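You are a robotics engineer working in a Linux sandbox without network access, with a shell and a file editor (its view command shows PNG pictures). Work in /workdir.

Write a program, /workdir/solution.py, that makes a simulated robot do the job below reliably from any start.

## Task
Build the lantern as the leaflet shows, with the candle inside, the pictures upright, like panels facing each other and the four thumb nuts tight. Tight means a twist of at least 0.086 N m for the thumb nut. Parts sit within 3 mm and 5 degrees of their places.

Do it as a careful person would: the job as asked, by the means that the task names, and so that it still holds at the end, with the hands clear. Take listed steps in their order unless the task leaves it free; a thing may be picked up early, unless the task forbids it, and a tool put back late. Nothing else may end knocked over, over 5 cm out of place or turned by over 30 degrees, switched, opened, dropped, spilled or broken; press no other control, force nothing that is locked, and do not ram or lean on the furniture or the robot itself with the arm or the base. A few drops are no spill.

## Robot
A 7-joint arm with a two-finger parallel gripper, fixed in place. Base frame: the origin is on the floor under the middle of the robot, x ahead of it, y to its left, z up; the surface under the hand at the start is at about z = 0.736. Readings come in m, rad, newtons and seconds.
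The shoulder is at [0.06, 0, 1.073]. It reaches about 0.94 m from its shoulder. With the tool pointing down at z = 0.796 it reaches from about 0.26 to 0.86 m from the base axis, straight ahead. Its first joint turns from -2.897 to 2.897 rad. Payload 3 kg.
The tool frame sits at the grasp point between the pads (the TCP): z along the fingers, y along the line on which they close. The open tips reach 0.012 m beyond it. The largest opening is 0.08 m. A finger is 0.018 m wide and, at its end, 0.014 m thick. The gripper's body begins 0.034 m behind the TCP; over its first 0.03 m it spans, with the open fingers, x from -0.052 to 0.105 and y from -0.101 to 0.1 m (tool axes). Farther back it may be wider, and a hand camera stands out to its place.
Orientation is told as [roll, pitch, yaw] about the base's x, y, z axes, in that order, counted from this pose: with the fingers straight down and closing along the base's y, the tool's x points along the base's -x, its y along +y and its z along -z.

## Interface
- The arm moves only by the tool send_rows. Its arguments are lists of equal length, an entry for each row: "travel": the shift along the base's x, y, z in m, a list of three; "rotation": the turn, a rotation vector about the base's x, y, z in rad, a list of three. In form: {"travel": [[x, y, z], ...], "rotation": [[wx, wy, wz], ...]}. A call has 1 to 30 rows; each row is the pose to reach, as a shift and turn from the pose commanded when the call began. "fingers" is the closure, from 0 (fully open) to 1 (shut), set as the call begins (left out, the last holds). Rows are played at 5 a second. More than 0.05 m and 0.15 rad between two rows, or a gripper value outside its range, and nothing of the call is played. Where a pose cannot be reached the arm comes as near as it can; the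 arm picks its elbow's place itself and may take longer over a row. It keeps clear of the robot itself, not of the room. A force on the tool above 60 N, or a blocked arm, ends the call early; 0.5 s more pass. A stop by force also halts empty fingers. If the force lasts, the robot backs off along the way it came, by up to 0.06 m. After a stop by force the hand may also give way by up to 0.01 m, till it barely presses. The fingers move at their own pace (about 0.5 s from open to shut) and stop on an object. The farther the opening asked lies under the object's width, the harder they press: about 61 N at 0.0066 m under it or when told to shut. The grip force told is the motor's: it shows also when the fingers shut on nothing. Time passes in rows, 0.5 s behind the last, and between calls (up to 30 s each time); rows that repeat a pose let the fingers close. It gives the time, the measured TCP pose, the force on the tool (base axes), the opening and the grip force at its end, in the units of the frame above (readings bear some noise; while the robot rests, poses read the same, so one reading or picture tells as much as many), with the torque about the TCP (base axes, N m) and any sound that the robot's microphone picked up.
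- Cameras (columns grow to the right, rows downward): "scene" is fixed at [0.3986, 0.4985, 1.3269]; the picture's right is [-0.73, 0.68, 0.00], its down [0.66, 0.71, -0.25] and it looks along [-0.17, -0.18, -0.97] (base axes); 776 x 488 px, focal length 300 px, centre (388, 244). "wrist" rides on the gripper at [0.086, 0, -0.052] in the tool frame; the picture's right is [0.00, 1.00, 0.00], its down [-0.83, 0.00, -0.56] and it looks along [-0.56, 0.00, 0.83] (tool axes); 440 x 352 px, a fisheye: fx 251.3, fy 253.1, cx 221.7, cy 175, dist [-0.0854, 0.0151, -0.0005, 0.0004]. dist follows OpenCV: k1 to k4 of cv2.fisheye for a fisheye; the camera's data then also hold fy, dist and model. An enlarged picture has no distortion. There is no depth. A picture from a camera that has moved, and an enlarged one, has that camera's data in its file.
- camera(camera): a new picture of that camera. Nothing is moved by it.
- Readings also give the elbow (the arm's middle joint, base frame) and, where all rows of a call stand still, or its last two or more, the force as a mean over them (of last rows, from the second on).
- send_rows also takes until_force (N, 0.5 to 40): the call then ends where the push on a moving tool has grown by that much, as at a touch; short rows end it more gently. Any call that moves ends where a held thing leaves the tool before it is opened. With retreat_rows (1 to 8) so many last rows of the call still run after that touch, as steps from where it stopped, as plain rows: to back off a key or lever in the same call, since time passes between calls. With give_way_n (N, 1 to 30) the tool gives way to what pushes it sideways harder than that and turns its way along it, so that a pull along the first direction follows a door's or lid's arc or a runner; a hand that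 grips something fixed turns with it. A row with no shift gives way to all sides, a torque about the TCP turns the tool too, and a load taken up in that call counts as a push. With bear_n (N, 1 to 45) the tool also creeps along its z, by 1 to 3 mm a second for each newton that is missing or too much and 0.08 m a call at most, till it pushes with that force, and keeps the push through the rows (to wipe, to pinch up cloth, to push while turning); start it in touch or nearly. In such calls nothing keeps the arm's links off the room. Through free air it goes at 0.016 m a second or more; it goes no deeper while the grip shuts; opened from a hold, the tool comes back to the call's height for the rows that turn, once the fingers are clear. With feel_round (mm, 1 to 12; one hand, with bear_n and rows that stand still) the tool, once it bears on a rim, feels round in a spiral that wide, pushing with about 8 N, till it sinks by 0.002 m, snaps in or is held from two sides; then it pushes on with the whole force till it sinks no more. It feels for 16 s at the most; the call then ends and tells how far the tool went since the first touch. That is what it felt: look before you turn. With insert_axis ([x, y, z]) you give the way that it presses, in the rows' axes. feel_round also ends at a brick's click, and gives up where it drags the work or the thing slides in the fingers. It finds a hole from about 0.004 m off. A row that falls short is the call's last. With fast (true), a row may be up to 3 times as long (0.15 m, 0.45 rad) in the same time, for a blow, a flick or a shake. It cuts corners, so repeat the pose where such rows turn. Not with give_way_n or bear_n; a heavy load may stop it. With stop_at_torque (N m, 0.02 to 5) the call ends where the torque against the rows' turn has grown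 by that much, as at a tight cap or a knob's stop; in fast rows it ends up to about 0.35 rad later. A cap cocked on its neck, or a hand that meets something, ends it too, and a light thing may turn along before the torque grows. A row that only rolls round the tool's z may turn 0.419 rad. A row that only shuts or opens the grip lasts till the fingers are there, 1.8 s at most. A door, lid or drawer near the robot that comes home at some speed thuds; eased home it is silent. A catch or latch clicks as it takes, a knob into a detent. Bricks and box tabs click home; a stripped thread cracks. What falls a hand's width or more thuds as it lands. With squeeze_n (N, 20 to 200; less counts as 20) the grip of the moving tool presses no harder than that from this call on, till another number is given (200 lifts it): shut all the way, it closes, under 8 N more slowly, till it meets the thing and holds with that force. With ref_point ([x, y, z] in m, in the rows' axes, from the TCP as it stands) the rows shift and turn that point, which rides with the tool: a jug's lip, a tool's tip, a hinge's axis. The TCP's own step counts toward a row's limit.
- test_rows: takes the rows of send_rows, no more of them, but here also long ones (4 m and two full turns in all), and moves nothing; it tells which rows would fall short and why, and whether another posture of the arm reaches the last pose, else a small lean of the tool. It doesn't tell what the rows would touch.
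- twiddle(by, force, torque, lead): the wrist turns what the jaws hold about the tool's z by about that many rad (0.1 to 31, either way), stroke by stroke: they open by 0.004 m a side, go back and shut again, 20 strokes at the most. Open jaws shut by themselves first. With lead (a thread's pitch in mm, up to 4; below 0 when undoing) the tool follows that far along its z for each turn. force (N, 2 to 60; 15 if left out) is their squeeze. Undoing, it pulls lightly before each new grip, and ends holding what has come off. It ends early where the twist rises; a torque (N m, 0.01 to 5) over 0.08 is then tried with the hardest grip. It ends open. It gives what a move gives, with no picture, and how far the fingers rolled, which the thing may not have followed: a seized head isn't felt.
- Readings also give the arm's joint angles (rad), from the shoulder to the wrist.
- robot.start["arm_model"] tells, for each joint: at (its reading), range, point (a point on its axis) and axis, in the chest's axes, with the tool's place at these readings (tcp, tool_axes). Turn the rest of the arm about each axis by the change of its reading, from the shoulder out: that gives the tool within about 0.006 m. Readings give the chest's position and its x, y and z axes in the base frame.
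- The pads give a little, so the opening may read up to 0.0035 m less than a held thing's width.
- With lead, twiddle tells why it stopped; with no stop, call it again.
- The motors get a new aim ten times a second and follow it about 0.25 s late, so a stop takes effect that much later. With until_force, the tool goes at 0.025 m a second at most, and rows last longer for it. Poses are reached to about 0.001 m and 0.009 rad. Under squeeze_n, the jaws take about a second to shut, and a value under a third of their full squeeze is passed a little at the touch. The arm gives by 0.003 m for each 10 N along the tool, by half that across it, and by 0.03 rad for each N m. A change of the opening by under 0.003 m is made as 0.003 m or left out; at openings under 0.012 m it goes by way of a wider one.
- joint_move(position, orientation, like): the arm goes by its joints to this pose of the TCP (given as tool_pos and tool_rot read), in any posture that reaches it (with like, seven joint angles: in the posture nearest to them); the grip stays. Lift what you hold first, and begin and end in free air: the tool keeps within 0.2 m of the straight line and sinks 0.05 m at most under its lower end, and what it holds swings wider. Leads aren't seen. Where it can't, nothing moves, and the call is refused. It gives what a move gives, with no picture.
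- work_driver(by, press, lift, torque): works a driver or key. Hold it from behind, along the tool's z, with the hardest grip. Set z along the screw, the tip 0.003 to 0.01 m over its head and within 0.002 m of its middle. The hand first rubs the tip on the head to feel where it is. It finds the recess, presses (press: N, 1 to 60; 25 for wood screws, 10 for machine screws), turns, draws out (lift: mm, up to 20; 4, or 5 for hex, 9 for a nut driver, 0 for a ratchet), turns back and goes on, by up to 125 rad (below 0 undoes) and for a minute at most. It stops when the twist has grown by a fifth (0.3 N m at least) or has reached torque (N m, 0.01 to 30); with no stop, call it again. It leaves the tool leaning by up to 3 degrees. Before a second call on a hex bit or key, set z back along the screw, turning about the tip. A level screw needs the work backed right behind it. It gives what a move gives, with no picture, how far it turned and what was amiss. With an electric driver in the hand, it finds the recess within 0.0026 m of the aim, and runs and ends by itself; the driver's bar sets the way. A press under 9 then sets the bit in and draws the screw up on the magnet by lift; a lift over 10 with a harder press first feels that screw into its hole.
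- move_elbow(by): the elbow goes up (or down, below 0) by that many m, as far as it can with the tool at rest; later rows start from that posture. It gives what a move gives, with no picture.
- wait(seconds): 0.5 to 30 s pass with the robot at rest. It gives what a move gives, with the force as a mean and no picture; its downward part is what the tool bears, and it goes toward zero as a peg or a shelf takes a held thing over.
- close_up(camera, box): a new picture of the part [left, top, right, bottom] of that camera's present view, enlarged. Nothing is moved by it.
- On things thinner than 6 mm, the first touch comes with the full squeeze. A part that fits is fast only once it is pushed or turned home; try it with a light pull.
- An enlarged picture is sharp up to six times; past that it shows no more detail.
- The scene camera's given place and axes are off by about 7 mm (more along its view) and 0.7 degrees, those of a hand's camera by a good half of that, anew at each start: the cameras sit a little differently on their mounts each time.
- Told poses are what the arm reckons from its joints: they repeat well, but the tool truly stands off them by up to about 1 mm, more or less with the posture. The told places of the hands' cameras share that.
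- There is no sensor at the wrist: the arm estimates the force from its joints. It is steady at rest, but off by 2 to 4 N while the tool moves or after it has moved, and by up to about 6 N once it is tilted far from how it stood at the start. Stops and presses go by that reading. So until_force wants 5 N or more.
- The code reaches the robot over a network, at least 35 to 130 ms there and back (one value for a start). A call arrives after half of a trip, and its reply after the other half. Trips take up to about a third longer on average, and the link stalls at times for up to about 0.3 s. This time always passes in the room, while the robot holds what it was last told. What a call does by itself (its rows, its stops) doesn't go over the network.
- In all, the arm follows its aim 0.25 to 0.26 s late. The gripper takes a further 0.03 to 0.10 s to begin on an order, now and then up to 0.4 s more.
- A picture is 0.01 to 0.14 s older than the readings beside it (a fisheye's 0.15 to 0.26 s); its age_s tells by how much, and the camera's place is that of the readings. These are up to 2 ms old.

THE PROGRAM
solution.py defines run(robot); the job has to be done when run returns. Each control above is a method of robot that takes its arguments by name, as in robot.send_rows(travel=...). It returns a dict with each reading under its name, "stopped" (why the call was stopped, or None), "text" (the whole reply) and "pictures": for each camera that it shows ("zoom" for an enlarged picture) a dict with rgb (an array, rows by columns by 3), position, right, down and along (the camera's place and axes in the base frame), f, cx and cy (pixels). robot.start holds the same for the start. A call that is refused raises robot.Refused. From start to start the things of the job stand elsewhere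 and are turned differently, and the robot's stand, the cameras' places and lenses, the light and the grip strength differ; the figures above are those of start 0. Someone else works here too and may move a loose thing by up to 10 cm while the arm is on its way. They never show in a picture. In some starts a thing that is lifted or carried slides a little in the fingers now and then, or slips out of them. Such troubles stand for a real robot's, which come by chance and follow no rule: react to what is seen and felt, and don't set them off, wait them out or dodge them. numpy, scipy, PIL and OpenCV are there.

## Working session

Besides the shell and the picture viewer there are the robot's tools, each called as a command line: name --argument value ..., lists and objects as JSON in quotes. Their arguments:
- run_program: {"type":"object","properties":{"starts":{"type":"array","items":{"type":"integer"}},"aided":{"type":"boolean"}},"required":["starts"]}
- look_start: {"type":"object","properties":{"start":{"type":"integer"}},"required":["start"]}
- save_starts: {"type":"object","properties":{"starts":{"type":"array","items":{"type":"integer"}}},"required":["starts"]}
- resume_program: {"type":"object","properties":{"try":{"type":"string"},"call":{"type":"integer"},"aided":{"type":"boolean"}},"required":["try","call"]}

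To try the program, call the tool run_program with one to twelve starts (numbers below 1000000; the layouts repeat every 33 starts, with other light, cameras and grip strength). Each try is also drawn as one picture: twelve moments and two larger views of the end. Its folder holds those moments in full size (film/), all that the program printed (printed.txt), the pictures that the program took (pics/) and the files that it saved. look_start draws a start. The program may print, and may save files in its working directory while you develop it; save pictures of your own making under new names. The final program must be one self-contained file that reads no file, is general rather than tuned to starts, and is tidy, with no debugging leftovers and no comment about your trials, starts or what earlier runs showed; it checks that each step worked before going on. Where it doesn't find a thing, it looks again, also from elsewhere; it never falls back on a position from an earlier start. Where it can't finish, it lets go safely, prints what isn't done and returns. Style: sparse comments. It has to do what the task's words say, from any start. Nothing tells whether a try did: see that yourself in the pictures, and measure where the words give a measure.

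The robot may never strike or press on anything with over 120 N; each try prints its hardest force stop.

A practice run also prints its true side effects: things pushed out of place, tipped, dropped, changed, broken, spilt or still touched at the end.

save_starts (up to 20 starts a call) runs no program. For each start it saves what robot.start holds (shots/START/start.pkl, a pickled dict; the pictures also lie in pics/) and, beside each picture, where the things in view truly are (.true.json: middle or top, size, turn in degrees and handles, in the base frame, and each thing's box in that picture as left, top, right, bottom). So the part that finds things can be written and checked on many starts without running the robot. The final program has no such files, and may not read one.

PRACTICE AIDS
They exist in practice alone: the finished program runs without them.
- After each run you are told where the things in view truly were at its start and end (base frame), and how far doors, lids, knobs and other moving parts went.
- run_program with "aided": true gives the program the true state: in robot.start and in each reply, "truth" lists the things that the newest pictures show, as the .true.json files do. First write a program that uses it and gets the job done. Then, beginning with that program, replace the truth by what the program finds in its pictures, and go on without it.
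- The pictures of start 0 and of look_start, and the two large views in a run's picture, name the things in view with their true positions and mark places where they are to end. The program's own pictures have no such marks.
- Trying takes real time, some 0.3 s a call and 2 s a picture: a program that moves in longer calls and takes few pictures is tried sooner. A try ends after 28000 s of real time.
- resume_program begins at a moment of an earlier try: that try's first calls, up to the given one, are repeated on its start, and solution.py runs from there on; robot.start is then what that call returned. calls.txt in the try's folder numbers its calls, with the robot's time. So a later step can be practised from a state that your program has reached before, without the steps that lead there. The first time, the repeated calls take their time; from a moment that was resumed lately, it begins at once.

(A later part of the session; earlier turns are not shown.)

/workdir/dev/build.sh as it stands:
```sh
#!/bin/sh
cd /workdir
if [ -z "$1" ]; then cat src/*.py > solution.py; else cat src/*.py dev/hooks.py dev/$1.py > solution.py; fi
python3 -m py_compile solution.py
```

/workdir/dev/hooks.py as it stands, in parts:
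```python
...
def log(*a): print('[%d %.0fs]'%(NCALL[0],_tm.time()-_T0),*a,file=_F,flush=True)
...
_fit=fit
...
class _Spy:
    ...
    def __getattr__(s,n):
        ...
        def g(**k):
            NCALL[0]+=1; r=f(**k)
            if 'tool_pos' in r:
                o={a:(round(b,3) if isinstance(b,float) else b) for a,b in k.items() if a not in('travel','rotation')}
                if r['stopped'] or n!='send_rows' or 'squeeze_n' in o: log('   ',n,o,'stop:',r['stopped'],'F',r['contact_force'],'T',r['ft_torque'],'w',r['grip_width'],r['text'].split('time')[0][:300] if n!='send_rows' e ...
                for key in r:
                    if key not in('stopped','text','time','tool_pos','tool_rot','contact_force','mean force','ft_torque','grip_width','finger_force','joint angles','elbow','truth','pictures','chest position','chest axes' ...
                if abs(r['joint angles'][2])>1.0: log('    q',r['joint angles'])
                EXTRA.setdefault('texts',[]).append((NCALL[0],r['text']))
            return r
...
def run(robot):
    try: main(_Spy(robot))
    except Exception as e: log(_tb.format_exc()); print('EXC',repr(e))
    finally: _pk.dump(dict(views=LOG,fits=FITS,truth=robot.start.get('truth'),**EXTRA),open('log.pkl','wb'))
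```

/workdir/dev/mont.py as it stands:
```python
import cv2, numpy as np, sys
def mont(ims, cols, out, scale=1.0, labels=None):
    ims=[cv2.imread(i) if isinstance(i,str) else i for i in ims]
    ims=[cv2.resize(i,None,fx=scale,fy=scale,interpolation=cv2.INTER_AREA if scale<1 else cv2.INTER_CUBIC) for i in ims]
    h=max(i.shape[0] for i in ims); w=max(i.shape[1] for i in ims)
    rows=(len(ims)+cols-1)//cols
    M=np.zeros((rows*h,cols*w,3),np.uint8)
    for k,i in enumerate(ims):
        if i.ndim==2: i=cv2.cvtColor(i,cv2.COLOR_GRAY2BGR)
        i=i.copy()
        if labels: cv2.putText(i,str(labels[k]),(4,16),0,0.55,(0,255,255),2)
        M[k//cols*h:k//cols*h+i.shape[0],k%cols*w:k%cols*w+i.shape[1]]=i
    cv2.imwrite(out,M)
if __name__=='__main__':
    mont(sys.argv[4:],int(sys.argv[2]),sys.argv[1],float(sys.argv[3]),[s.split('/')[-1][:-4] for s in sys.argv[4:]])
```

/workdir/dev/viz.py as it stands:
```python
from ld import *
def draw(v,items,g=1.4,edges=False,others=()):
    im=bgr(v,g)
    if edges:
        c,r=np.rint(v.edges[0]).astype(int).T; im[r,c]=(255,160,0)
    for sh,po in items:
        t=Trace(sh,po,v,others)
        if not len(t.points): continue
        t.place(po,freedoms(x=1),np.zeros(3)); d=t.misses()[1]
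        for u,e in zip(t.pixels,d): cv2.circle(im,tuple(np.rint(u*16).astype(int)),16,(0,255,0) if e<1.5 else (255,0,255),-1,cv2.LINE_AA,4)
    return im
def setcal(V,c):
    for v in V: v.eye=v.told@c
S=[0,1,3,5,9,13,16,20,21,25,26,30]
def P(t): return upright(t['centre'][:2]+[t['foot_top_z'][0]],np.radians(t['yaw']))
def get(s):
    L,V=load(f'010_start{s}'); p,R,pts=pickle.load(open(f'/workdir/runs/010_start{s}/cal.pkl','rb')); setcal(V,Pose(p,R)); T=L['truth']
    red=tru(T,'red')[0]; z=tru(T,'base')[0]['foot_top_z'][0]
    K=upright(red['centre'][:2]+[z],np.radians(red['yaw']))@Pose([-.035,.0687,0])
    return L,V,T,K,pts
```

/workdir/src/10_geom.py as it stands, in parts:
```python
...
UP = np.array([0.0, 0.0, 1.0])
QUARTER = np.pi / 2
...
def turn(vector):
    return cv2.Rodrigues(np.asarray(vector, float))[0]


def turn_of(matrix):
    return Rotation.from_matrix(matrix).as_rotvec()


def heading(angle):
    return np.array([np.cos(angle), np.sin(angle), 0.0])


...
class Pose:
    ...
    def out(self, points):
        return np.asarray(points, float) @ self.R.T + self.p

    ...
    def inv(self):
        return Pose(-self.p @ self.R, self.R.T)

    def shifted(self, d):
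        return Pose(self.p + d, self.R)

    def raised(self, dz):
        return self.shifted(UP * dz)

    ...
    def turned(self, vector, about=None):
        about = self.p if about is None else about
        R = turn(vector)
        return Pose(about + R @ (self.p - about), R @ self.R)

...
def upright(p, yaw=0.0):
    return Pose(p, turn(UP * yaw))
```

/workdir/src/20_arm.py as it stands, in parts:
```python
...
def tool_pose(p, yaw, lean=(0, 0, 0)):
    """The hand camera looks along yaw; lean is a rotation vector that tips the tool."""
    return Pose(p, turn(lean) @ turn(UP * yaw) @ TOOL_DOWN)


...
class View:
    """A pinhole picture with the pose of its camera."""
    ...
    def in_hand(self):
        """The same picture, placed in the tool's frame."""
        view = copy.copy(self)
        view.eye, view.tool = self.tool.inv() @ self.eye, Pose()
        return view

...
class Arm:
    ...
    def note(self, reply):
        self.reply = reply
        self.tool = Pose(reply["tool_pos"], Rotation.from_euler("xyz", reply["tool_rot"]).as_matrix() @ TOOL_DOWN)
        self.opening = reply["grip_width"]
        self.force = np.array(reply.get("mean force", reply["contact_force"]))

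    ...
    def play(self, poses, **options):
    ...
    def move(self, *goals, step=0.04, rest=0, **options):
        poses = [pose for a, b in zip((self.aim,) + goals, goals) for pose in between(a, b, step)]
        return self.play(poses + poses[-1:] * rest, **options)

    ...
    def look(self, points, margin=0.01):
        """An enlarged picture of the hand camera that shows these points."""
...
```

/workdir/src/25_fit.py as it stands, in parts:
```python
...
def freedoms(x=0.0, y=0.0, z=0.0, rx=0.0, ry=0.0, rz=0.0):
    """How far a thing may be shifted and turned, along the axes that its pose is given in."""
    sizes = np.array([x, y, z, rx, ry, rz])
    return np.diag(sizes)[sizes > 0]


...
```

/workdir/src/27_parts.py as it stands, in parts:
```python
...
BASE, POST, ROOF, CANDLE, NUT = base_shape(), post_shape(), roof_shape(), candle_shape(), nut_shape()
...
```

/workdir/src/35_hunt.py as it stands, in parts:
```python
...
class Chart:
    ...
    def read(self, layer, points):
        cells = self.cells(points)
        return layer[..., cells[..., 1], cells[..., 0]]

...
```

```bash
cd /workdir && cut -c1-260 runs/012_start18/log.txt | head -90; cat > dev/ld.py <<'EOF'
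import sys,glob,pickle,time,os
sys.path.insert(0,'/workdir/dev')
from mont import mont
for _f in sorted(glob.glob('/workdir/src/*.py')): exec(compile(open(_f).read(),_f,'exec'))
np.set_printoptions(suppress=True,linewidth=160,precision=4)
def load(run):
    L=pickle.load(open((run if run.startswith('/') else f'/workdir/runs/{run}')+'/log.pkl','rb'))
    V=[]
    for p in L['views']:
        if 'jpg' in p: p['rgb']=cv2.imdecode(p['jpg'],1)
        v=View(p,Pose(*L['cal']) if 'cal' in L else Pose()); v.tag=p['tag']; v.opening=p['opening']; v.meta=p; V.append(v)
    return L,V
def tru(T,n): return [x for x in T if n in x['name']]
def bgr(v,g=1.0): return cv2.convertScaleAbs(v.rgb[...,::-1].copy(),alpha=g)
def mm(v): return np.round(np.array(v)*1e3,1).tolist()
EOF
cat > dev/sf.py <<'EOF'
"""sf.py RUN ids...: draws logged fits (vN = plain view N) into v/a.png"""
from viz import *
L,V=load(sys.argv[1]); ims=[];lab=[]
for a in sys.argv[2:]:
    if a[0]=='v': ims.append(bgr(V[int(a[1:])],1.4)); lab.append(a+' c%d'%V[int(a[1:])].meta['call']); continue
    f=L['fits'][int(a)]
    for n in f['views']:
        v=V[n].in_hand() if f['hand'] else V[n]
        ims.append(draw(v,[(globals()[f['shape']],Pose(*f['pose']))],1.6,others=[(globals()[s],Pose(p,R)) for s,p,R in f['others']])); lab.append('#%s v%d %.2f'%(a,n,f['share']))
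mont(ims,min(4,len(ims)),'/workdir/v/a.png',1 if len(ims)<=4 else .9,lab)
EOF
python3 dev/sf.py 012_start18 0 1 2 3 4 5 7 8 v-1
```

```text
[0 0s] find_rack
[11 16s] survey
[36 55s] find_nuts
[36 61s] scene z 0.7328 nuts 4 cal [1.2, -2.8, 5.7] [2.4, 0.4, -7.3]
[36 61s] errors [('rack', 0.0), ('base', np.float64(4.0)), ('roof', np.float64(4.3)), ('candle', np.float64(3.4)), ('post', np.float64(3.6)), ('post', np.float64(3.7)), ('post', np.float64(3.5)), ('post', np.float64(3.8)), ('panel', np.float64(3.1)), ('panel',
[36 61s] build
[36 61s] install candle
[36 61s]   plan candle tilt 0.00/0.00 clear 0.022/0.014
[36 61s] take candle
[39 73s]   fit#0 take CANDLE 0.59 [1.3, -1.0, 0.0] [0.0, 0.0, -92.9]
[41 75s]     guarded [-0.0, -0.0, 0.2] [0.0, 0.0, 3.4] [-1.29, 0.22, -0.76]
[42 76s]     send_rows {'fingers': 1, 'squeeze_n': 30} stop: None F [-1.3, 0.4, -0.2] T [0.12, -0.35, 0.01] w 0.0374 
[45 86s]   fit#1 sense_grip CANDLE 0.58 [1.2, 0.6, -2.7] [10.0, -12.2, -52.8]
[47 87s]   fit#2 measure_base BASE 0.86 [1.1, -0.5, -0.8] [0.4, 3.1, -1.2]
[48 88s]     settled [-0.1, 0.2, 0.4] [-0.0, 0.5, 2.0]
[50 90s]     send_rows {'until_force': 10} stop: stopped in row 2: the force on the tool changed by as much as was asked; the commanded pose now lies on the row's line, as far along as the tool got F [-0.2, 0.1, 0.7] T [0.03, -0.32, 0.01] w 0.0374 
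[50 90s]     KEY stopped in row 2 the force on the tool changed by as much as was asked; the commanded pose now lies on the row's line, as far along as the tool got
[50 90s]     guarded [0.6, -0.1, 4.4] [-0.0, 0.5, 3.0] [-0.2, 0.1, 0.7]
[50 90s] release
[52 92s] install post
[52 92s]   plan post tilt 0.00/0.00 clear 0.014/0.008
[52 92s] take post
[55 97s]   fit#3 take POST 0.93 [0.8, -0.2, -0.0] [3.2, -1.8, -3.8]
[57 99s]     guarded [0.2, -0.1, -0.4] [2.7, 0.7, 2.0] [-0.79, 0.4, -0.31]
[58 101s]     send_rows {'fingers': 1, 'squeeze_n': 200} stop: None F [-0.9, 0.2, -0.4] T [-0.11, -0.14, -0.02] w 0.02 
[61 112s]   fit#4 sense_grip POST 0.87 [-1.0, -0.0, 1.1] [3.6, -0.6, -5.1]
[63 113s]   fit#5 measure_base BASE 0.88 [-1.0, 0.9, 0.6] [0.8, 0.7, 0.2]
[68 121s]     settled [-0.8, -0.3, -0.3] [-0.4, -2.0, -3.5]
[70 124s]     send_rows {'until_force': 10} stop: stopped in row 3: the force on the tool changed by as much as was asked; the commanded pose now lies on the row's line, as far along as the tool got F [0.6, 0.1, 0.8] T [-0.12, -0.11, 0.01] w 0.02 
[70 124s]     KEY stopped in row 3 the force on the tool changed by as much as was asked; the commanded pose now lies on the row's line, as far along as the tool got
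[70 124s]     guarded [-0.8, 0.3, 141.9] [-0.4, -2.0, -3.5] [0.6, 0.1, 0.8]
[72 126s]   fit#6 sense_grip POST 0.84 [-0.1, 0.0, -0.1] [-7.4, 0.1, 3.9]
[74 128s]   fit#7 measure_base BASE 0.86 [0.2, -0.1, -0.1] [-0.2, -0.3, -0.2]
[79 136s]     settled [0.9, -0.5, 0.0] [-7.0, 1.2, -6.2]
[81 147s]     guarded [0.9, -0.3, 1.1] [-5.6, -0.6, -6.2] [-1.23, -0.84, 1.73]
[81 147s] release
[83 149s] install post
[83 149s]   plan post tilt 0.00/0.00 clear 0.014/0.008
[83 149s] take post
[86 154s]   fit#8 take POST 0.93 [0.8, 0.3, -0.0] [6.1, -0.7, -2.4]
[92 159s]     guarded [0.5, 0.6, -0.2] [1.0, -0.1, -8.5] [-0.1, -0.2, 0.01]
[93 162s]     send_rows {'fingers': 1, 'squeeze_n': 200} stop: None F [-0.1, -0.3, 0.1] T [-0.07, -0.35, -0.02] w 0.02 
[96 172s]   fit#9 sense_grip POST 0.89 [-1.4, 0.2, 1.1] [0.4, 1.8, 2.3]
[98 173s]   fit#10 measure_base BASE 0.88 [0.0, 0.0, -0.4] [0.5, 0.8, 0.3]
[103 182s]     settled [0.1, -0.3, 0.8] [1.2, -0.8, -3.5]
[105 185s]     send_rows {'until_force': 10} stop: stopped in row 3: the force on the tool changed by as much as was asked; the commanded pose now lies on the row's line, as far along as the tool got F [-1.5, -1.6, -0.4] T [0.31, -0.31, 0.07] w 0.02 
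[105 185s]     KEY stopped in row 3 the force on the tool changed by as much as was asked; the commanded pose now lies on the row's line, as far along as the tool got
[105 185s]     guarded [0.4, 0.2, 132.9] [1.2, -0.8, -3.5] [-1.5, -1.6, -0.4]
[108 190s]   fit#11 sense_grip POST 0.89 [-0.2, 0.0, -0.0] [-1.2, 2.8, 4.8]
[110 191s]   fit#12 measure_base BASE 0.87 [-0.2, 0.3, 0.1] [-0.2, -1.0, 0.5]
[115 201s]     settled [-0.6, -0.4, -0.4] [-0.8, -1.8, 0.2]
[117 203s]     send_rows {'until_force': 10} stop: stopped in row 2: the force on the tool changed by as much as was asked; the commanded pose now lies on the row's line, as far along as the tool got F [-1.0, -1.3, 0.4] T [0.21, -0.31, 0.06] w 0.02 
[117 203s]     KEY stopped in row 2 the force on the tool changed by as much as was asked; the commanded pose now lies on the row's line, as far along as the tool got
[117 203s]     guarded [-0.7, 0.0, 141.7] [1.0, -2.6, 2.2] [-1.0, -1.3, 0.4]
[119 206s]   fit#13 sense_grip POST 0.91 [0.3, 0.0, -0.3] [-0.2, -2.2, -1.5]
[121 208s]   fit#14 measure_base BASE 0.88 [0.1, -0.2, -0.1] [0.4, 1.0, 0.1]
[124 213s]     settled [0.1, 0.1, -0.2] [1.4, 3.8, 1.7]
[126 217s]     send_rows {'until_force': 10} stop: stopped in row 3: the force on the tool changed by as much as was asked; the commanded pose now lies on the row's line, as far along as the tool got F [-1.4, -1.2, 1.0] T [0.11, -0.32, 0.03] w 0.02 
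[126 217s]     KEY stopped in row 3 the force on the tool changed by as much as was asked; the commanded pose now lies on the row's line, as far along as the tool got
[126 217s]     guarded [0.3, -0.3, 132.8] [1.0, 2.9, 1.7] [-1.4, -1.2, 1.0]
[128 219s]   fit#15 sense_grip POST 0.89 [-0.1, 0.0, -0.0] [-1.7, 3.4, 3.1]
[130 220s]   fit#16 measure_base BASE 0.87 [0.1, -0.1, 0.1] [-0.4, -0.2, -0.6]
[135 229s]     settled [-0.2, -0.1, 0.0] [-1.1, 1.6, -0.8]
[137 232s]     send_rows {'until_force': 10} stop: stopped in row 3: the force on the tool changed by as much as was asked; the commanded pose now lies on the row's line, as far along as the tool got F [-1.0, 1.3, 0.6] T [-0.14, -0.21, -0.07] w 0.02 
[137 232s]     KEY stopped in row 3 the force on the tool changed by as much as was asked; the commanded pose now lies on the row's line, as far along as the tool got
[137 232s]     guarded [0.7, 0.1, 133.0] [-1.1, 1.6, -0.8] [-1.0, 1.3, 0.6]
[138 234s] TROUBLE install the post does not go in
[138 234s] Traceback (most recent call last):
  File "solution.py", line 1204, in run
    try: main(_Spy(robot))
         ~~~~^^^^^^^^^^^^^
  File "solution.py", line 1202, in main
    def main(robot): _run(robot)
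                     ~~~~^^^^^^^
  File "solution.py", line 1128, in run
    Builder(arm, Scene(arm)).build()
    ~~~~~~~~~~~~~~~~~~~~~~~~~~~~~~^^
  File "solution.py", line 1175, in g
    try: r=f(self,*a,**k)
           ~^^^^^^^^^^^^^
  File "solution.py", line 1118, in build
    self.install(post, [upright(rod + UP * SEAT, yaw) for yaw in TURNS[::6]], ROD_TOP - SEAT, np.arange(-3, 4) * 0.1)
    ~~~~~~~~~~~~^^^^^^^^^^^^^^^^^^^^^^^^^^^^^^^^^^^^^^^^^^^^^^^^^^^^^^^^^^^^^^^^^^^^^^^^^^^^^^^^^^^^^^^^^^^^^^^^^^^^^
  File "solution.py", line 1175, in g
    try: r=f(self,*a,**k)
           ~^^^^^^^^^^^^^
  File "solution.py", line 1111, in install
    raise Trouble(f"the {thing.name} does not go in")
<run_path>.Trouble: the post does not go in
```

View /workdir/v/a.png

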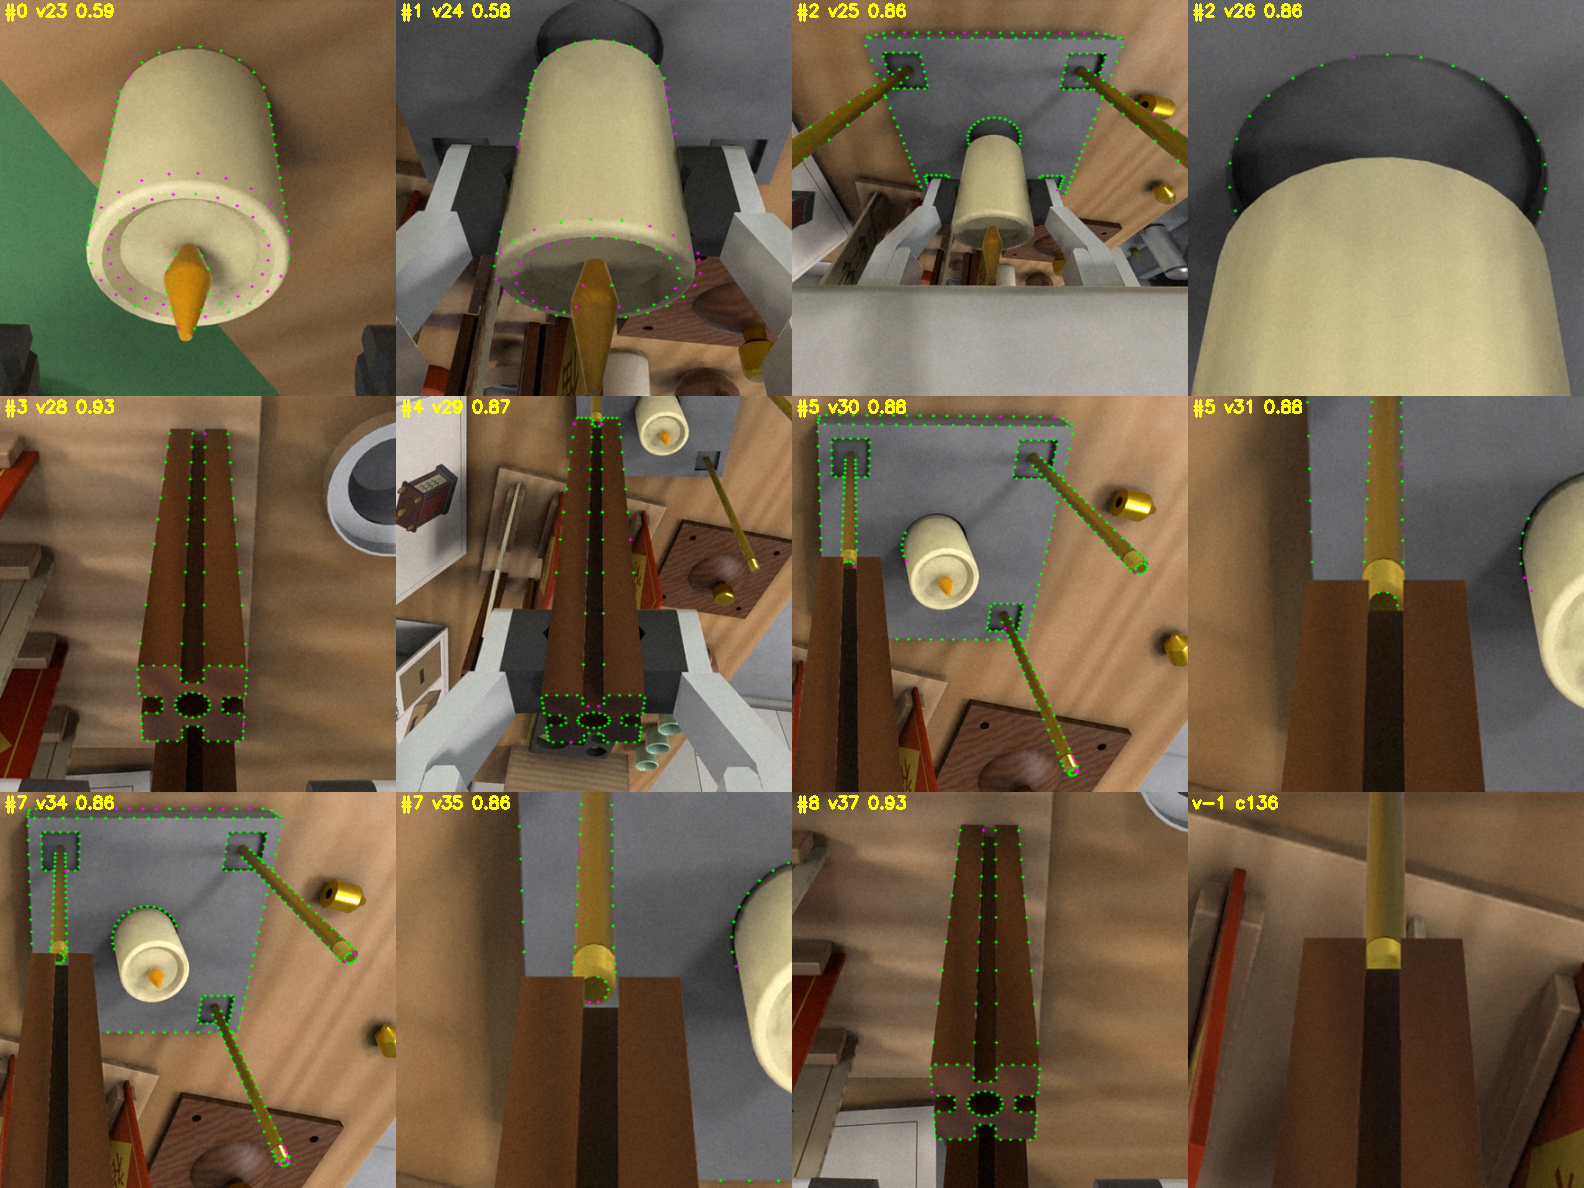

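```bash
cd /workdir && python3 -c "
import pickle
L=pickle.load(open('runs/012_start18/log.pkl','rb')); print(L['texts'][-2][1])"
cat > dev/e3.py <<'EOF'
def main(robot):
    a=Arm(robot); tip=[0,0,.117]
    g=tool_pose([0.42,0.50,1.03],1.15)
    def rep(s,ref=None):
        ref=ref or a.aim
        log(s,'tcp',mm(a.tool.p-ref.p),'rot',mm(turn_of(a.tool.R@ref.R.T)),'tip',mm(a.tool.out(tip)-ref.out(tip)),a.reply['joint angles'])
    a.move(g,rest=4); rep('arrive')
    for i in range(3): a.move(g,rest=3); rep('again')
    a.note(robot.wait(seconds=3)); rep('wait')
    for ax in (0,1):
        for d in (.2,.4,.6,.8,1.0,1.5,1.0,.5,0):
            a.move(g.shifted(np.eye(3)[ax]*d*1e-3),rest=3); rep('step %d %.1f'%(ax,d),g)
    for k in range(3):
        a.move(g.raised(.01),rest=3); rep('up')
        a.move(g,rest=3); rep('down')
    for k in range(8):
        a.move(g.raised(-.002*(k+1)),rest=3); rep('d2')
EOF
dev/build.sh e3
```

```text
time: 221.7
tool_pos: [0.4218, 0.5597, 1.002]
tool_rot: [0.0, -0.012, 2.728]
contact_force: [-1.0, 1.3, 0.6]
ft_torque: [-0.14, -0.21, -0.07]
grip_width: 0.02
finger_force: 28.9
joint angles: [0.962, 0.421, 0.038, 1.669, -0.005, 1.052, -1.728]
elbow: [0.1742, 0.1699, 1.3282]
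joints allow a turn about the tool's z of: [4.014, -2.094]
chest position: [0.0, -0.0, 1.073]
chest axes: [[1.0, 0.0, 0.0], [0.0, 1.0, 0.0], [0.0, 0.0, 1.0]]
stopped in row 3: the force on the tool changed by as much as was asked; the commanded pose now lies on the row's line, as far along as the tool got
```

run_program --starts '[18]' --aided true

```text
start 18: the program ran to its end; ended at 56 s after 37 calls; force stops 0; side effects: none; picture: runs/013_start18/film.png
truly, at the start (base frame, m): lantern base middle [0.449, 0.49, 0.817], turned -24.0 degrees; battery candle middle [0.461, 0.306, 0.769], turned -153.0 degrees; lantern roof middle [0.203, 0.493, 0.759], turned -37.0 degrees; grooved post middle [0.222, 0.636, 0.807], turned -40.0 degrees; red lantern panel middle [0.3, 0.569, 0.804], turned -40.0 degrees; grooved post middle [0.251, 0.67, 0.807], turned -40.0 degrees; cream lantern panel middle [0.329, 0.603, 0.804], turned -40.0 degrees; grooved post middle [0.279, 0.705, 0.807], turned -40.0 degrees; red lantern panel middle [0.357, 0.638, 0.804], turned -40.0 degrees; grooved post middle [0.308, 0.74, 0.807], turned -40.0 degrees; cream lantern panel middle [0.386, 0.673, 0.804], turned -40.0 degrees; thumb nut middle [0.296, 0.353, 0.745], turned 9.0 degrees; thumb nut middle [0.563, 0.435, 0.745], turned 27.0 degrees; thumb nut middle [0.417, 0.367, 0.745], turned -126.0 degrees; thumb nut middle [0.368, 0.294, 0.745], turned 25.0 degrees; clay teapot middle [0.045, 0.565, 0.759], turned -35.0 degrees
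truly, at the end (base frame, m): lantern base middle [0.449, 0.49, 0.817], turned -24.0 degrees; battery candle middle [0.461, 0.306, 0.769], turned -153.0 degrees; lantern roof middle [0.203, 0.493, 0.759], turned -37.0 degrees; grooved post middle [0.222, 0.636, 0.807], turned -40.0 degrees; red lantern panel middle [0.3, 0.569, 0.804], turned -40.0 degrees; grooved post middle [0.251, 0.67, 0.807], turned -40.0 degrees; cream lantern panel middle [0.329, 0.603, 0.804], turned -40.0 degrees; grooved post middle [0.279, 0.705, 0.807], turned -40.0 degrees; red lantern panel middle [0.357, 0.638, 0.804], turned -40.0 degrees; grooved post middle [0.308, 0.74, 0.807], turned -40.0 degrees; cream lantern panel middle [0.386, 0.673, 0.804], turned -40.0 degrees; thumb nut middle [0.296, 0.353, 0.745], turned 9.0 degrees; thumb nut middle [0.563, 0.435, 0.745], turned 27.0 degrees; thumb nut middle [0.417, 0.367, 0.745], turned -126.0 degrees; thumb nut middle [0.368, 0.294, 0.745], turned 25.0 degrees; parts rack middle [0.317, 0.644, 0.753], turned -40.0 degrees
```

```bash
cd /workdir && cat runs/013_start18/log.txt
```

```text
[1 2s] arrive tcp [0.0, 0.3, 0.0] rot [-1.5, 4.0, 2.0] tip [-0.5, 0.1, 0.0] [0.927, 0.243, 0.021, 1.857, -0.002, 1.045, -0.204]
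[2 3s] again tcp [0.0, 0.3, 0.0] rot [-1.5, 4.0, 2.0] tip [-0.5, 0.1, 0.0] [0.927, 0.243, 0.021, 1.857, -0.002, 1.045, -0.204]
[3 4s] again tcp [0.0, 0.3, 0.0] rot [-1.5, 4.0, 2.0] tip [-0.5, 0.1, 0.0] [0.927, 0.243, 0.021, 1.857, -0.002, 1.045, -0.204]
[4 4s] again tcp [0.0, 0.3, 0.0] rot [-1.5, 4.0, 2.0] tip [-0.5, 0.1, 0.0] [0.927, 0.243, 0.021, 1.857, -0.002, 1.045, -0.204]
[5 6s]     wait {'seconds': 3} stop: None F [-1.5, -0.9, -0.4] T [0.16, -0.45, -0.03] w 0.08 
[5 6s] wait tcp [0.0, 0.3, 0.0] rot [-1.5, 4.0, 2.0] tip [-0.5, 0.1, 0.0] [0.927, 0.243, 0.021, 1.857, -0.002, 1.045, -0.204]
[6 7s] step 0 0.2 tcp [0.0, 0.3, 0.0] rot [-1.5, 4.0, 2.0] tip [-0.5, 0.1, 0.0] [0.927, 0.243, 0.021, 1.857, -0.002, 1.045, -0.204]
[7 7s] step 0 0.4 tcp [0.0, 0.3, 0.0] rot [-1.5, 4.0, 2.0] tip [-0.5, 0.1, 0.0] [0.927, 0.243, 0.021, 1.857, -0.002, 1.045, -0.204]
[8 8s] step 0 0.6 tcp [0.8, -0.3, -0.1] rot [-1.5, 4.0, 2.0] tip [0.3, -0.5, -0.1] [0.925, 0.243, 0.021, 1.857, -0.002, 1.045, -0.204]
[9 8s] step 0 0.8 tcp [0.8, -0.3, -0.1] rot [-1.5, 4.0, 2.0] tip [0.3, -0.5, -0.1] [0.925, 0.243, 0.021, 1.857, -0.002, 1.045, -0.204]
[10 9s] step 0 1.0 tcp [0.8, -0.3, -0.1] rot [-1.5, 4.0, 2.0] tip [0.3, -0.5, -0.1] [0.925, 0.243, 0.021, 1.857, -0.002, 1.045, -0.204]
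[11 10s] step 0 1.5 tcp [1.3, 0.4, 0.0] rot [-1.5, 4.0, 2.0] tip [0.8, 0.2, 0.0] [0.925, 0.246, 0.021, 1.854, -0.002, 1.045, -0.204]
[12 10s] step 0 1.0 tcp [1.3, 0.4, 0.0] rot [-1.5, 4.0, 2.0] tip [0.8, 0.2, 0.0] [0.925, 0.246, 0.021, 1.854, -0.002, 1.045, -0.204]
[13 11s] step 0 0.5 tcp [0.7, -0.3, -0.1] rot [-1.5, 4.0, 2.0] tip [0.2, -0.5, -0.1] [0.925, 0.243, 0.021, 1.857, -0.002, 1.045, -0.204]
[14 12s] step 0 0.0 tcp [-0.1, 0.2, -0.1] rot [-1.5, 4.0, 2.0] tip [-0.6, 0.0, -0.1] [0.927, 0.243, 0.021, 1.857, -0.002, 1.045, -0.202]
[15 13s] step 1 0.2 tcp [-0.1, 0.2, -0.1] rot [-1.5, 4.0, 2.0] tip [-0.6, 0.0, -0.1] [0.927, 0.243, 0.021, 1.857, -0.002, 1.045, -0.202]
[16 13s] step 1 0.4 tcp [-0.1, 0.2, -0.1] rot [-1.5, 4.0, 2.0] tip [-0.6, 0.0, -0.1] [0.927, 0.243, 0.021, 1.857, -0.002, 1.045, -0.202]
[17 14s] step 1 0.6 tcp [-0.1, 0.2, -0.1] rot [-1.5, 4.0, 2.0] tip [-0.6, 0.0, -0.1] [0.927, 0.243, 0.021, 1.857, -0.002, 1.045, -0.202]
[18 14s] step 1 0.8 tcp [-0.1, 0.2, -0.1] rot [-1.5, 4.0, 2.0] tip [-0.6, 0.0, -0.1] [0.927, 0.243, 0.021, 1.857, -0.002, 1.045, -0.202]
[19 15s] step 1 1.0 tcp [-0.1, 0.2, -0.1] rot [-1.5, 4.0, 2.0] tip [-0.6, 0.0, -0.1] [0.927, 0.243, 0.021, 1.857, -0.002, 1.045, -0.202]
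[20 16s] step 1 1.5 tcp [-0.3, 1.7, -0.2] rot [-1.5, 4.0, 2.0] tip [-0.8, 1.5, -0.2] [0.927, 0.246, 0.023, 1.854, -0.003, 1.045, -0.201]
[21 16s] step 1 1.0 tcp [-0.3, 1.7, -0.2] rot [-1.5, 4.0, 2.0] tip [-0.8, 1.5, -0.2] [0.927, 0.246, 0.023, 1.854, -0.003, 1.045, -0.201]
[22 17s] step 1 0.5 tcp [0.0, 0.5, 0.1] rot [-1.5, 4.0, 2.0] tip [-0.5, 0.3, 0.1] [0.927, 0.243, 0.021, 1.857, -0.003, 1.045, -0.202]
[23 18s] step 1 0.0 tcp [0.0, 0.5, 0.1] rot [-1.5, 4.0, 2.0] tip [-0.5, 0.3, 0.1] [0.927, 0.243, 0.021, 1.857, -0.003, 1.045, -0.202]
[24 18s] up tcp [0.0, 0.5, 0.1] rot [-1.5, 4.0, 2.0] tip [-0.5, 0.3, 0.1] [0.925, 0.234, 0.023, 1.845, -0.003, 1.068, -0.202]
[25 19s] down tcp [-0.3, 0.3, 0.0] rot [-1.5, 4.0, 2.0] tip [-0.8, 0.1, 0.0] [0.923, 0.243, 0.024, 1.857, -0.003, 1.045, -0.202]
[26 20s] up tcp [-0.3, 0.4, -0.3] rot [-1.5, 4.0, 2.0] tip [-0.8, 0.2, -0.3] [0.923, 0.234, 0.026, 1.845, -0.003, 1.066, -0.202]
[27 20s] down tcp [-0.3, 0.4, -0.3] rot [-1.5, 4.0, 2.0] tip [-0.8, 0.2, -0.3] [0.983, 0.243, -0.038, 1.857, 0.014, 1.045, -0.215]
[28 21s] up tcp [-0.3, 0.5, -0.4] rot [-1.5, 4.0, 2.0] tip [-0.8, 0.3, -0.4] [0.983, 0.234, -0.038, 1.845, 0.014, 1.066, -0.213]
[29 21s] down tcp [0.1, 0.4, -0.1] rot [-1.5, 4.0, 2.0] tip [-0.4, 0.2, -0.1] [0.981, 0.243, -0.037, 1.857, 0.014, 1.045, -0.215]
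[30 22s] d2 tcp [0.1, 0.4, 0.0] rot [-1.5, 4.0, 2.0] tip [-0.4, 0.2, 0.0] [0.979, 0.244, -0.037, 1.861, 0.014, 1.04, -0.215]
[31 23s] d2 tcp [0.1, 0.3, -0.2] rot [-1.5, 4.0, 2.0] tip [-0.4, 0.1, -0.2] [0.979, 0.246, -0.035, 1.862, 0.014, 1.037, -0.215]
[32 23s] d2 tcp [-0.1, 0.3, 0.0] rot [-1.5, 4.0, 2.0] tip [-0.6, 0.1, 0.0] [0.979, 0.25, -0.035, 1.866, 0.014, 1.031, -0.215]
[33 24s] d2 tcp [-0.3, 0.5, 0.1] rot [-1.5, 4.0, 2.0] tip [-0.8, 0.3, 0.1] [0.979, 0.251, -0.035, 1.868, 0.014, 1.028, -0.213]
[34 25s] d2 tcp [-0.1, 0.4, 0.1] rot [-1.5, 4.0, 2.0] tip [-0.6, 0.2, 0.1] [0.979, 0.253, -0.035, 1.869, 0.014, 1.023, -0.213]
[35 25s] d2 tcp [-0.1, 0.4, -0.1] rot [-1.5, 4.0, 2.0] tip [-0.6, 0.2, -0.1] [0.979, 0.255, -0.035, 1.873, 0.014, 1.018, -0.213]
[36 26s] d2 tcp [-0.1, 0.4, 0.0] rot [-1.5, 4.0, 2.0] tip [-0.6, 0.2, 0.0] [0.977, 0.257, -0.033, 1.874, 0.014, 1.014, -0.213]
[37 27s] d2 tcp [-0.1, 0.5, 0.2] rot [-1.5, 4.0, 2.0] tip [-0.6, 0.3, 0.2] [0.977, 0.258, -0.033, 1.876, 0.014, 1.009, -0.213]
```

```bash
cd /workdir && cat > dev/e3.py <<'EOF'
def main(robot):
    a=Arm(robot); tip=[0,0,.117]; T=robot.start['truth']; t=tru(T,'base')[0]
    B=upright(t['centre'][:2]+[t['foot_top_z'][0]],np.radians(t['yaw']))
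    a.correction=Pose([.0012,-.0028,.003],turn([.0024,.0004,-.0073]))
    g=tool_pose([0.42,0.50,1.03],1.15); B0=[None]
    def rep(s,ref=None):
        ref=ref or a.aim
        r=(mm(a.tool.p-ref.p),mm(turn_of(a.tool.R@ref.R.T)))
        v=a.look(B.out(BASE.corners))
        p,q=_fit(BASE,B0[0] or B,[v],freedoms(.004,.004,.004,.006,.006,.02))
        if not B0[0]: B0[0]=p
        true=B0[0]@p.inv()@a.tool
        log(s,'read',*r,'pic',mm(a.tool.p-ref.p),mm(turn_of(a.tool.R@ref.R.T)),'tip',mm(a.tool.out(tip)-ref.out(tip)),'seen',mm(true.out(tip)-ref.out(tip)),mm(turn_of(true.R@ref.R.T)))
    a.move(g,rest=4); rep('arrive')
    for i in range(2): a.move(g,rest=3); rep('again')
    for ax in (0,1):
        for d in (.2,.4,.6,.8,1.0,1.5,1.0,.5,0):
            a.move(g.shifted(np.eye(3)[ax]*d*1e-3),rest=3); rep('step %d %.1f'%(ax,d),g)
    for k in range(8):
        a.move(g.raised(-.002*(k+1)),rest=3); rep('d2')
    for k in range(8):
        a.move(g.turned([0,.001*(k+1),0]),rest=3); rep('rot')
EOF
dev/build.sh e3
```

```text
(no output)
```

run_program --starts '[18]' --aided true

```text
start 18: the program ran to its end; ended at 61 s after 74 calls; force stops 0; side effects: none; picture: runs/014_start18/film.png
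truly, at the start (base frame, m): lantern base middle [0.449, 0.49, 0.817], turned -24.0 degrees; battery candle middle [0.461, 0.306, 0.769], turned -153.0 degrees; lantern roof middle [0.203, 0.493, 0.759], turned -37.0 degrees; grooved post middle [0.222, 0.636, 0.807], turned -40.0 degrees; red lantern panel middle [0.3, 0.569, 0.804], turned -40.0 degrees; grooved post middle [0.251, 0.67, 0.807], turned -40.0 degrees; cream lantern panel middle [0.329, 0.603, 0.804], turned -40.0 degrees; grooved post middle [0.279, 0.705, 0.807], turned -40.0 degrees; red lantern panel middle [0.357, 0.638, 0.804], turned -40.0 degrees; grooved post middle [0.308, 0.74, 0.807], turned -40.0 degrees; cream lantern panel middle [0.386, 0.673, 0.804], turned -40.0 degrees; thumb nut middle [0.296, 0.353, 0.745], turned 9.0 degrees; thumb nut middle [0.563, 0.435, 0.745], turned 27.0 degrees; thumb nut middle [0.417, 0.367, 0.745], turned -126.0 degrees; thumb nut middle [0.368, 0.294, 0.745], turned 25.0 degrees; clay teapot middle [0.045, 0.565, 0.759], turned -35.0 degrees
truly, at the end (base frame, m): lantern base middle [0.449, 0.49, 0.817], turned -24.0 degrees; battery candle middle [0.461, 0.306, 0.769], turned -153.0 degrees; lantern roof middle [0.203, 0.493, 0.759], turned -37.0 degrees; grooved post middle [0.222, 0.636, 0.807], turned -40.0 degrees; red lantern panel middle [0.3, 0.569, 0.804], turned -40.0 degrees; grooved post middle [0.251, 0.67, 0.807], turned -40.0 degrees; cream lantern panel middle [0.329, 0.603, 0.804], turned -40.0 degrees; grooved post middle [0.279, 0.705, 0.807], turned -40.0 degrees; red lantern panel middle [0.357, 0.638, 0.804], turned -40.0 degrees; grooved post middle [0.308, 0.74, 0.807], turned -40.0 degrees; cream lantern panel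 middle [0.386, 0.673, 0.804], turned -40.0 degrees; thumb nut middle [0.296, 0.353, 0.745], turned 9.0 degrees; thumb nut middle [0.563, 0.435, 0.745], turned 27.0 degrees; thumb nut middle [0.417, 0.367, 0.745], turned -126.0 degrees; thumb nut middle [0.368, 0.294, 0.745], turned 25.0 degrees; parts rack middle [0.317, 0.644, 0.753], turned -40.0 degrees
```

```bash
cd /workdir && cut -d']' -f2- runs/014_start18/log.txt | tr -d ','
```

```text
 arrive read [0.0 0.3 0.0] [-1.5 4.0 2.0] pic [0.1 0.5 -0.1] [-0.3 6.7 1.4] tip [-0.6 0.5 -0.1] seen [-0.6 0.5 -0.1] [-0.3 6.7 1.4]
 again read [0.0 0.3 0.0] [-1.5 4.0 2.0] pic [0.2 0.5 -0.1] [-0.4 6.8 1.3] tip [-0.6 0.5 -0.1] seen [-0.6 0.4 -0.1] [-0.0 6.8 1.6]
 again read [0.0 0.3 0.0] [-1.5 4.0 2.0] pic [0.2 0.5 -0.1] [-0.3 6.8 1.3] tip [-0.6 0.5 -0.1] seen [-0.6 0.5 -0.1] [-0.1 6.6 1.5]
 step 0 0.2 read [0.0 0.3 0.0] [-1.5 4.0 2.0] pic [0.2 0.5 -0.1] [-0.3 6.7 1.3] tip [-0.6 0.5 -0.1] seen [-0.7 0.5 -0.1] [-0.2 6.5 1.5]
 step 0 0.4 read [0.0 0.3 0.0] [-1.5 4.0 2.0] pic [0.2 0.5 -0.1] [-0.4 6.8 1.3] tip [-0.6 0.5 -0.1] seen [-0.7 0.4 -0.0] [-0.1 6.7 1.5]
 step 0 0.6 read [0.7 -0.4 0.0] [-1.5 4.0 2.0] pic [0.8 -0.2 -0.1] [-0.4 7.0 1.7] tip [-0.0 -0.2 -0.1] seen [0.1 -0.2 -0.0] [0.2 6.7 1.7]
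 step 0 0.8 read [0.7 -0.4 0.0] [-1.5 4.0 2.0] pic [0.8 -0.2 -0.1] [-0.4 7.0 1.7] tip [-0.0 -0.2 -0.1] seen [0.1 -0.2 -0.0] [0.1 6.6 1.5]
 step 0 1.0 read [0.7 -0.4 0.0] [-1.5 4.0 2.0] pic [0.8 -0.2 -0.1] [-0.4 7.0 1.7] tip [-0.0 -0.2 -0.1] seen [0.1 -0.2 -0.0] [0.1 6.6 1.6]
 step 0 1.5 read [1.2 0.6 0.1] [-1.5 4.0 2.0] pic [1.4 0.3 0.1] [-0.3 6.8 1.2] tip [0.6 0.3 0.1] seen [0.7 0.6 -0.1] [0.0 6.4 1.4]
 step 0 1.0 read [1.2 0.6 0.1] [-1.5 4.0 2.0] pic [1.4 0.3 0.1] [-0.4 6.9 1.2] tip [0.6 0.3 0.1] seen [0.8 0.7 -0.0] [-0.2 6.8 1.3]
 step 0 0.5 read [0.6 -0.4 -0.1] [-1.5 4.0 2.0] pic [0.6 -0.5 -0.2] [-0.7 7.0 1.8] tip [-0.2 -0.6 -0.2] seen [0.1 -0.2 -0.0] [0.0 6.6 1.3]
 step 0 0.0 read [0.0 0.4 -0.2] [-1.5 4.0 2.0] pic [-0.2 0.2 -0.3] [-0.4 7.2 1.5] tip [-1.0 0.2 -0.3] seen [-0.7 0.4 -0.1] [0.0 6.7 1.7]
 step 1 0.2 read [0.0 0.4 -0.2] [-1.5 4.0 2.0] pic [-0.2 0.2 -0.3] [-0.4 7.2 1.5] tip [-1.0 0.2 -0.3] seen [-0.7 0.4 -0.1] [-0.1 6.6 1.4]
 step 1 0.4 read [0.0 0.4 -0.2] [-1.5 4.0 2.0] pic [-0.2 0.2 -0.3] [-0.4 7.2 1.5] tip [-1.0 0.2 -0.3] seen [-0.7 0.4 -0.1] [0.0 6.7 1.8]
 step 1 0.6 read [0.0 0.4 -0.2] [-1.5 4.0 2.0] pic [-0.2 0.2 -0.3] [-0.4 7.2 1.5] tip [-1.0 0.2 -0.3] seen [-0.7 0.4 -0.1] [0.0 6.7 1.5]
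 step 1 0.8 read [0.0 0.4 -0.2] [-1.5 4.0 2.0] pic [-0.2 0.2 -0.3] [-0.4 7.2 1.5] tip [-1.0 0.2 -0.3] seen [-0.7 0.5 -0.1] [-0.4 6.4 1.4]
 step 1 1.0 read [0.0 0.4 -0.2] [-1.5 4.0 2.0] pic [-0.2 0.2 -0.3] [-0.4 7.2 1.5] tip [-1.0 0.2 -0.3] seen [-0.7 0.4 -0.1] [-0.1 6.6 1.6]
 step 1 1.5 read [-0.2 1.8 -0.1] [-1.5 4.0 2.0] pic [-0.2 1.9 0.1] [-0.4 7.1 1.5] tip [-1.0 1.9 0.1] seen [-0.9 1.8 0.0] [0.0 6.6 1.7]
 step 1 1.0 read [-0.2 1.8 -0.1] [-1.5 4.0 2.0] pic [-0.2 1.9 0.0] [-0.5 7.1 1.5] tip [-1.0 1.9 0.0] seen [-0.9 1.8 -0.1] [0.4 6.4 1.5]
 step 1 0.5 read [-0.2 0.2 -0.1] [-1.5 4.0 2.0] pic [-0.2 0.6 -0.1] [-0.2 6.9 1.7] tip [-1.0 0.6 -0.1] seen [-0.7 0.4 -0.1] [0.3 6.9 2.2]
 step 1 0.0 read [-0.2 0.2 -0.1] [-1.5 4.0 2.0] pic [-0.2 0.6 -0.0] [-0.1 6.9 1.6] tip [-1.0 0.6 -0.0] seen [-0.7 0.4 -0.1] [-0.1 6.8 1.6]
 d2 read [-0.2 0.3 -0.3] [-1.5 4.0 2.0] pic [0.0 0.2 0.0] [-0.6 6.8 1.7] tip [-0.8 0.1 0.0] seen [-0.7 0.4 -0.0] [-0.2 6.5 1.6]
 d2 read [-0.1 0.4 -0.1] [-1.5 4.0 2.0] pic [-0.1 0.3 0.0] [-0.4 7.0 1.5] tip [-0.9 0.3 0.0] seen [-0.7 0.4 0.0] [0.1 7.0 2.1]
 d2 read [-0.1 0.3 0.0] [-1.5 4.0 2.0] pic [-0.1 0.4 0.0] [-0.2 7.0 1.4] tip [-0.9 0.4 0.0] seen [-0.7 0.5 0.1] [0.1 6.6 1.5]
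 d2 read [-0.1 0.2 0.1] [-1.5 4.0 2.0] pic [-0.1 0.2 0.1] [-0.3 6.8 1.6] tip [-0.9 0.2 0.1] seen [-0.7 0.5 0.0] [0.4 6.8 1.7]
 d2 read [-0.3 0.3 0.0] [-0.6 3.6 2.0] pic [-0.2 0.3 0.0] [-0.3 6.7 1.2] tip [-1.0 0.3 0.0] seen [-0.7 0.5 0.2] [0.4 6.5 1.4]
 d2 read [-0.2 0.3 0.1] [-1.5 4.0 2.0] pic [-0.2 0.3 0.0] [-0.6 6.8 1.4] tip [-1.0 0.2 0.0] seen [-0.7 0.4 0.2] [0.1 7.1 1.8]
 d2 read [-0.3 0.2 0.1] [-1.5 4.0 2.0] pic [-0.2 0.2 0.2] [-0.7 6.9 1.6] tip [-1.0 0.1 0.2] seen [-0.8 0.5 0.2] [-0.0 6.9 1.4]
 d2 read [-0.2 0.3 0.3] [-1.5 4.0 2.0] pic [-0.0 0.2 0.0] [-0.5 6.8 1.2] tip [-0.8 0.1 0.0] seen [-0.8 0.5 0.1] [0.2 6.7 1.6]
 rot read [-0.4 0.1 -0.3] [-1.5 3.0 2.0] pic [-0.2 0.3 -0.2] [-0.7 5.8 1.2] tip [-0.9 0.2 -0.2] seen [-0.9 0.4 -0.1] [0.2 5.5 1.6]
 rot read [-0.4 0.1 -0.4] [-1.5 2.0 2.0] pic [-0.2 0.3 -0.2] [-0.7 4.8 1.2] tip [-0.8 0.2 -0.2] seen [-0.7 0.3 -0.2] [0.4 4.5 1.8]
 rot read [-0.4 0.1 -0.4] [-1.5 1.0 2.0] pic [-0.2 0.3 -0.2] [-0.7 3.8 1.2] tip [-0.7 0.2 -0.2] seen [-0.6 0.3 -0.2] [0.7 3.5 2.1]
 rot read [-0.4 0.1 -0.4] [-1.5 -0.0 2.0] pic [-0.2 0.3 -0.2] [-0.7 2.8 1.2] tip [-0.6 0.2 -0.2] seen [-0.5 0.4 -0.2] [0.1 2.5 1.4]
 rot read [-0.4 0.1 -0.4] [-1.5 -1.0 2.0] pic [-0.2 0.3 -0.2] [-0.7 1.8 1.2] tip [-0.4 0.2 -0.2] seen [-0.4 0.3 -0.2] [0.3 1.5 1.7]
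 rot read [-0.4 0.1 -0.4] [-1.5 -2.0 2.0] pic [-0.2 0.3 -0.2] [-0.7 0.8 1.2] tip [-0.3 0.2 -0.2] seen [-0.3 0.4 -0.2] [0.1 0.5 1.2]
 rot read [-0.4 0.1 -0.4] [-1.5 -3.0 2.0] pic [-0.2 0.3 -0.2] [-0.7 -0.2 1.2] tip [-0.2 0.2 -0.2] seen [-0.2 0.4 -0.1] [-0.0 -0.5 1.3]
 rot read [-0.4 0.1 -0.4] [-1.5 -4.0 2.0] pic [-0.2 0.3 -0.2] [-0.7 -1.2 1.2] tip [-0.1 0.2 -0.2] seen [-0.0 0.4 -0.1] [0.3 -1.3 1.5]
```

```bash
cd /workdir && cat > dev/e3.py <<'EOF'
def main(robot):
    a=Arm(robot); tip=[0,0,.117]; T=robot.start['truth']; t=tru(T,'base')[0]
    B=upright(t['centre'][:2]+[t['foot_top_z'][0]],np.radians(t['yaw']))
    a.correction=Pose([.0012,-.0028,.003],turn([.0024,.0004,-.0073]))
    g=tool_pose([0.42,0.50,1.03],1.15); B0=[None]
    def rep(s,ref=None):
        ref=ref or a.aim
        v=a.look(B.out(BASE.corners))
        p,q=_fit(BASE,B0[0] or B,[v],freedoms(.004,.004,.004,.006,.006,.02))
        if not B0[0]: B0[0]=p
        true=B0[0]@p.inv()@a.tool
        log(s,'pic',mm(a.tool.p-ref.p),mm(turn_of(a.tool.R@ref.R.T)),'tip',mm(a.tool.out(tip)-ref.out(tip)),'seen',mm(true.out(tip)-ref.out(tip)))
    a.move(g,rest=4); rep('arrive'); rng=np.random.default_rng(0)
    out,side=heading(.95),heading(.95+QUARTER)
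    def off(t,k): return t.shifted(k*(.004*side+.004*UP)).turned(k*.025*(out+side+UP))
    for name,ks in (('jump',[1,1,0,0,0,0]),('slow',[1,1,.75,.5,.25,.1,0,0,0,0]),('ring',[1,-.8,.6,-.45,.35,-.25,.18,-.12,.08,-.04,0,0,0]),('big',[3,3,0,0,0,0])):
        for i in range(5):
            t=g.shifted(rng.uniform(-1,1,3)*.001).turned(rng.uniform(-1,1,3)*.005)
            a.play([off(t,k) for k in ks]); rep(name)
        a.move(t.raised(-.005),rest=3); rep('  down5')
        a.move(t.raised(-.015),rest=3); rep('  down15')
        a.move(t.raised(-.06),rest=3); rep('  down60')
        a.move(t,rest=2)
EOF
dev/build.sh e3
```

```text
(no output)
```

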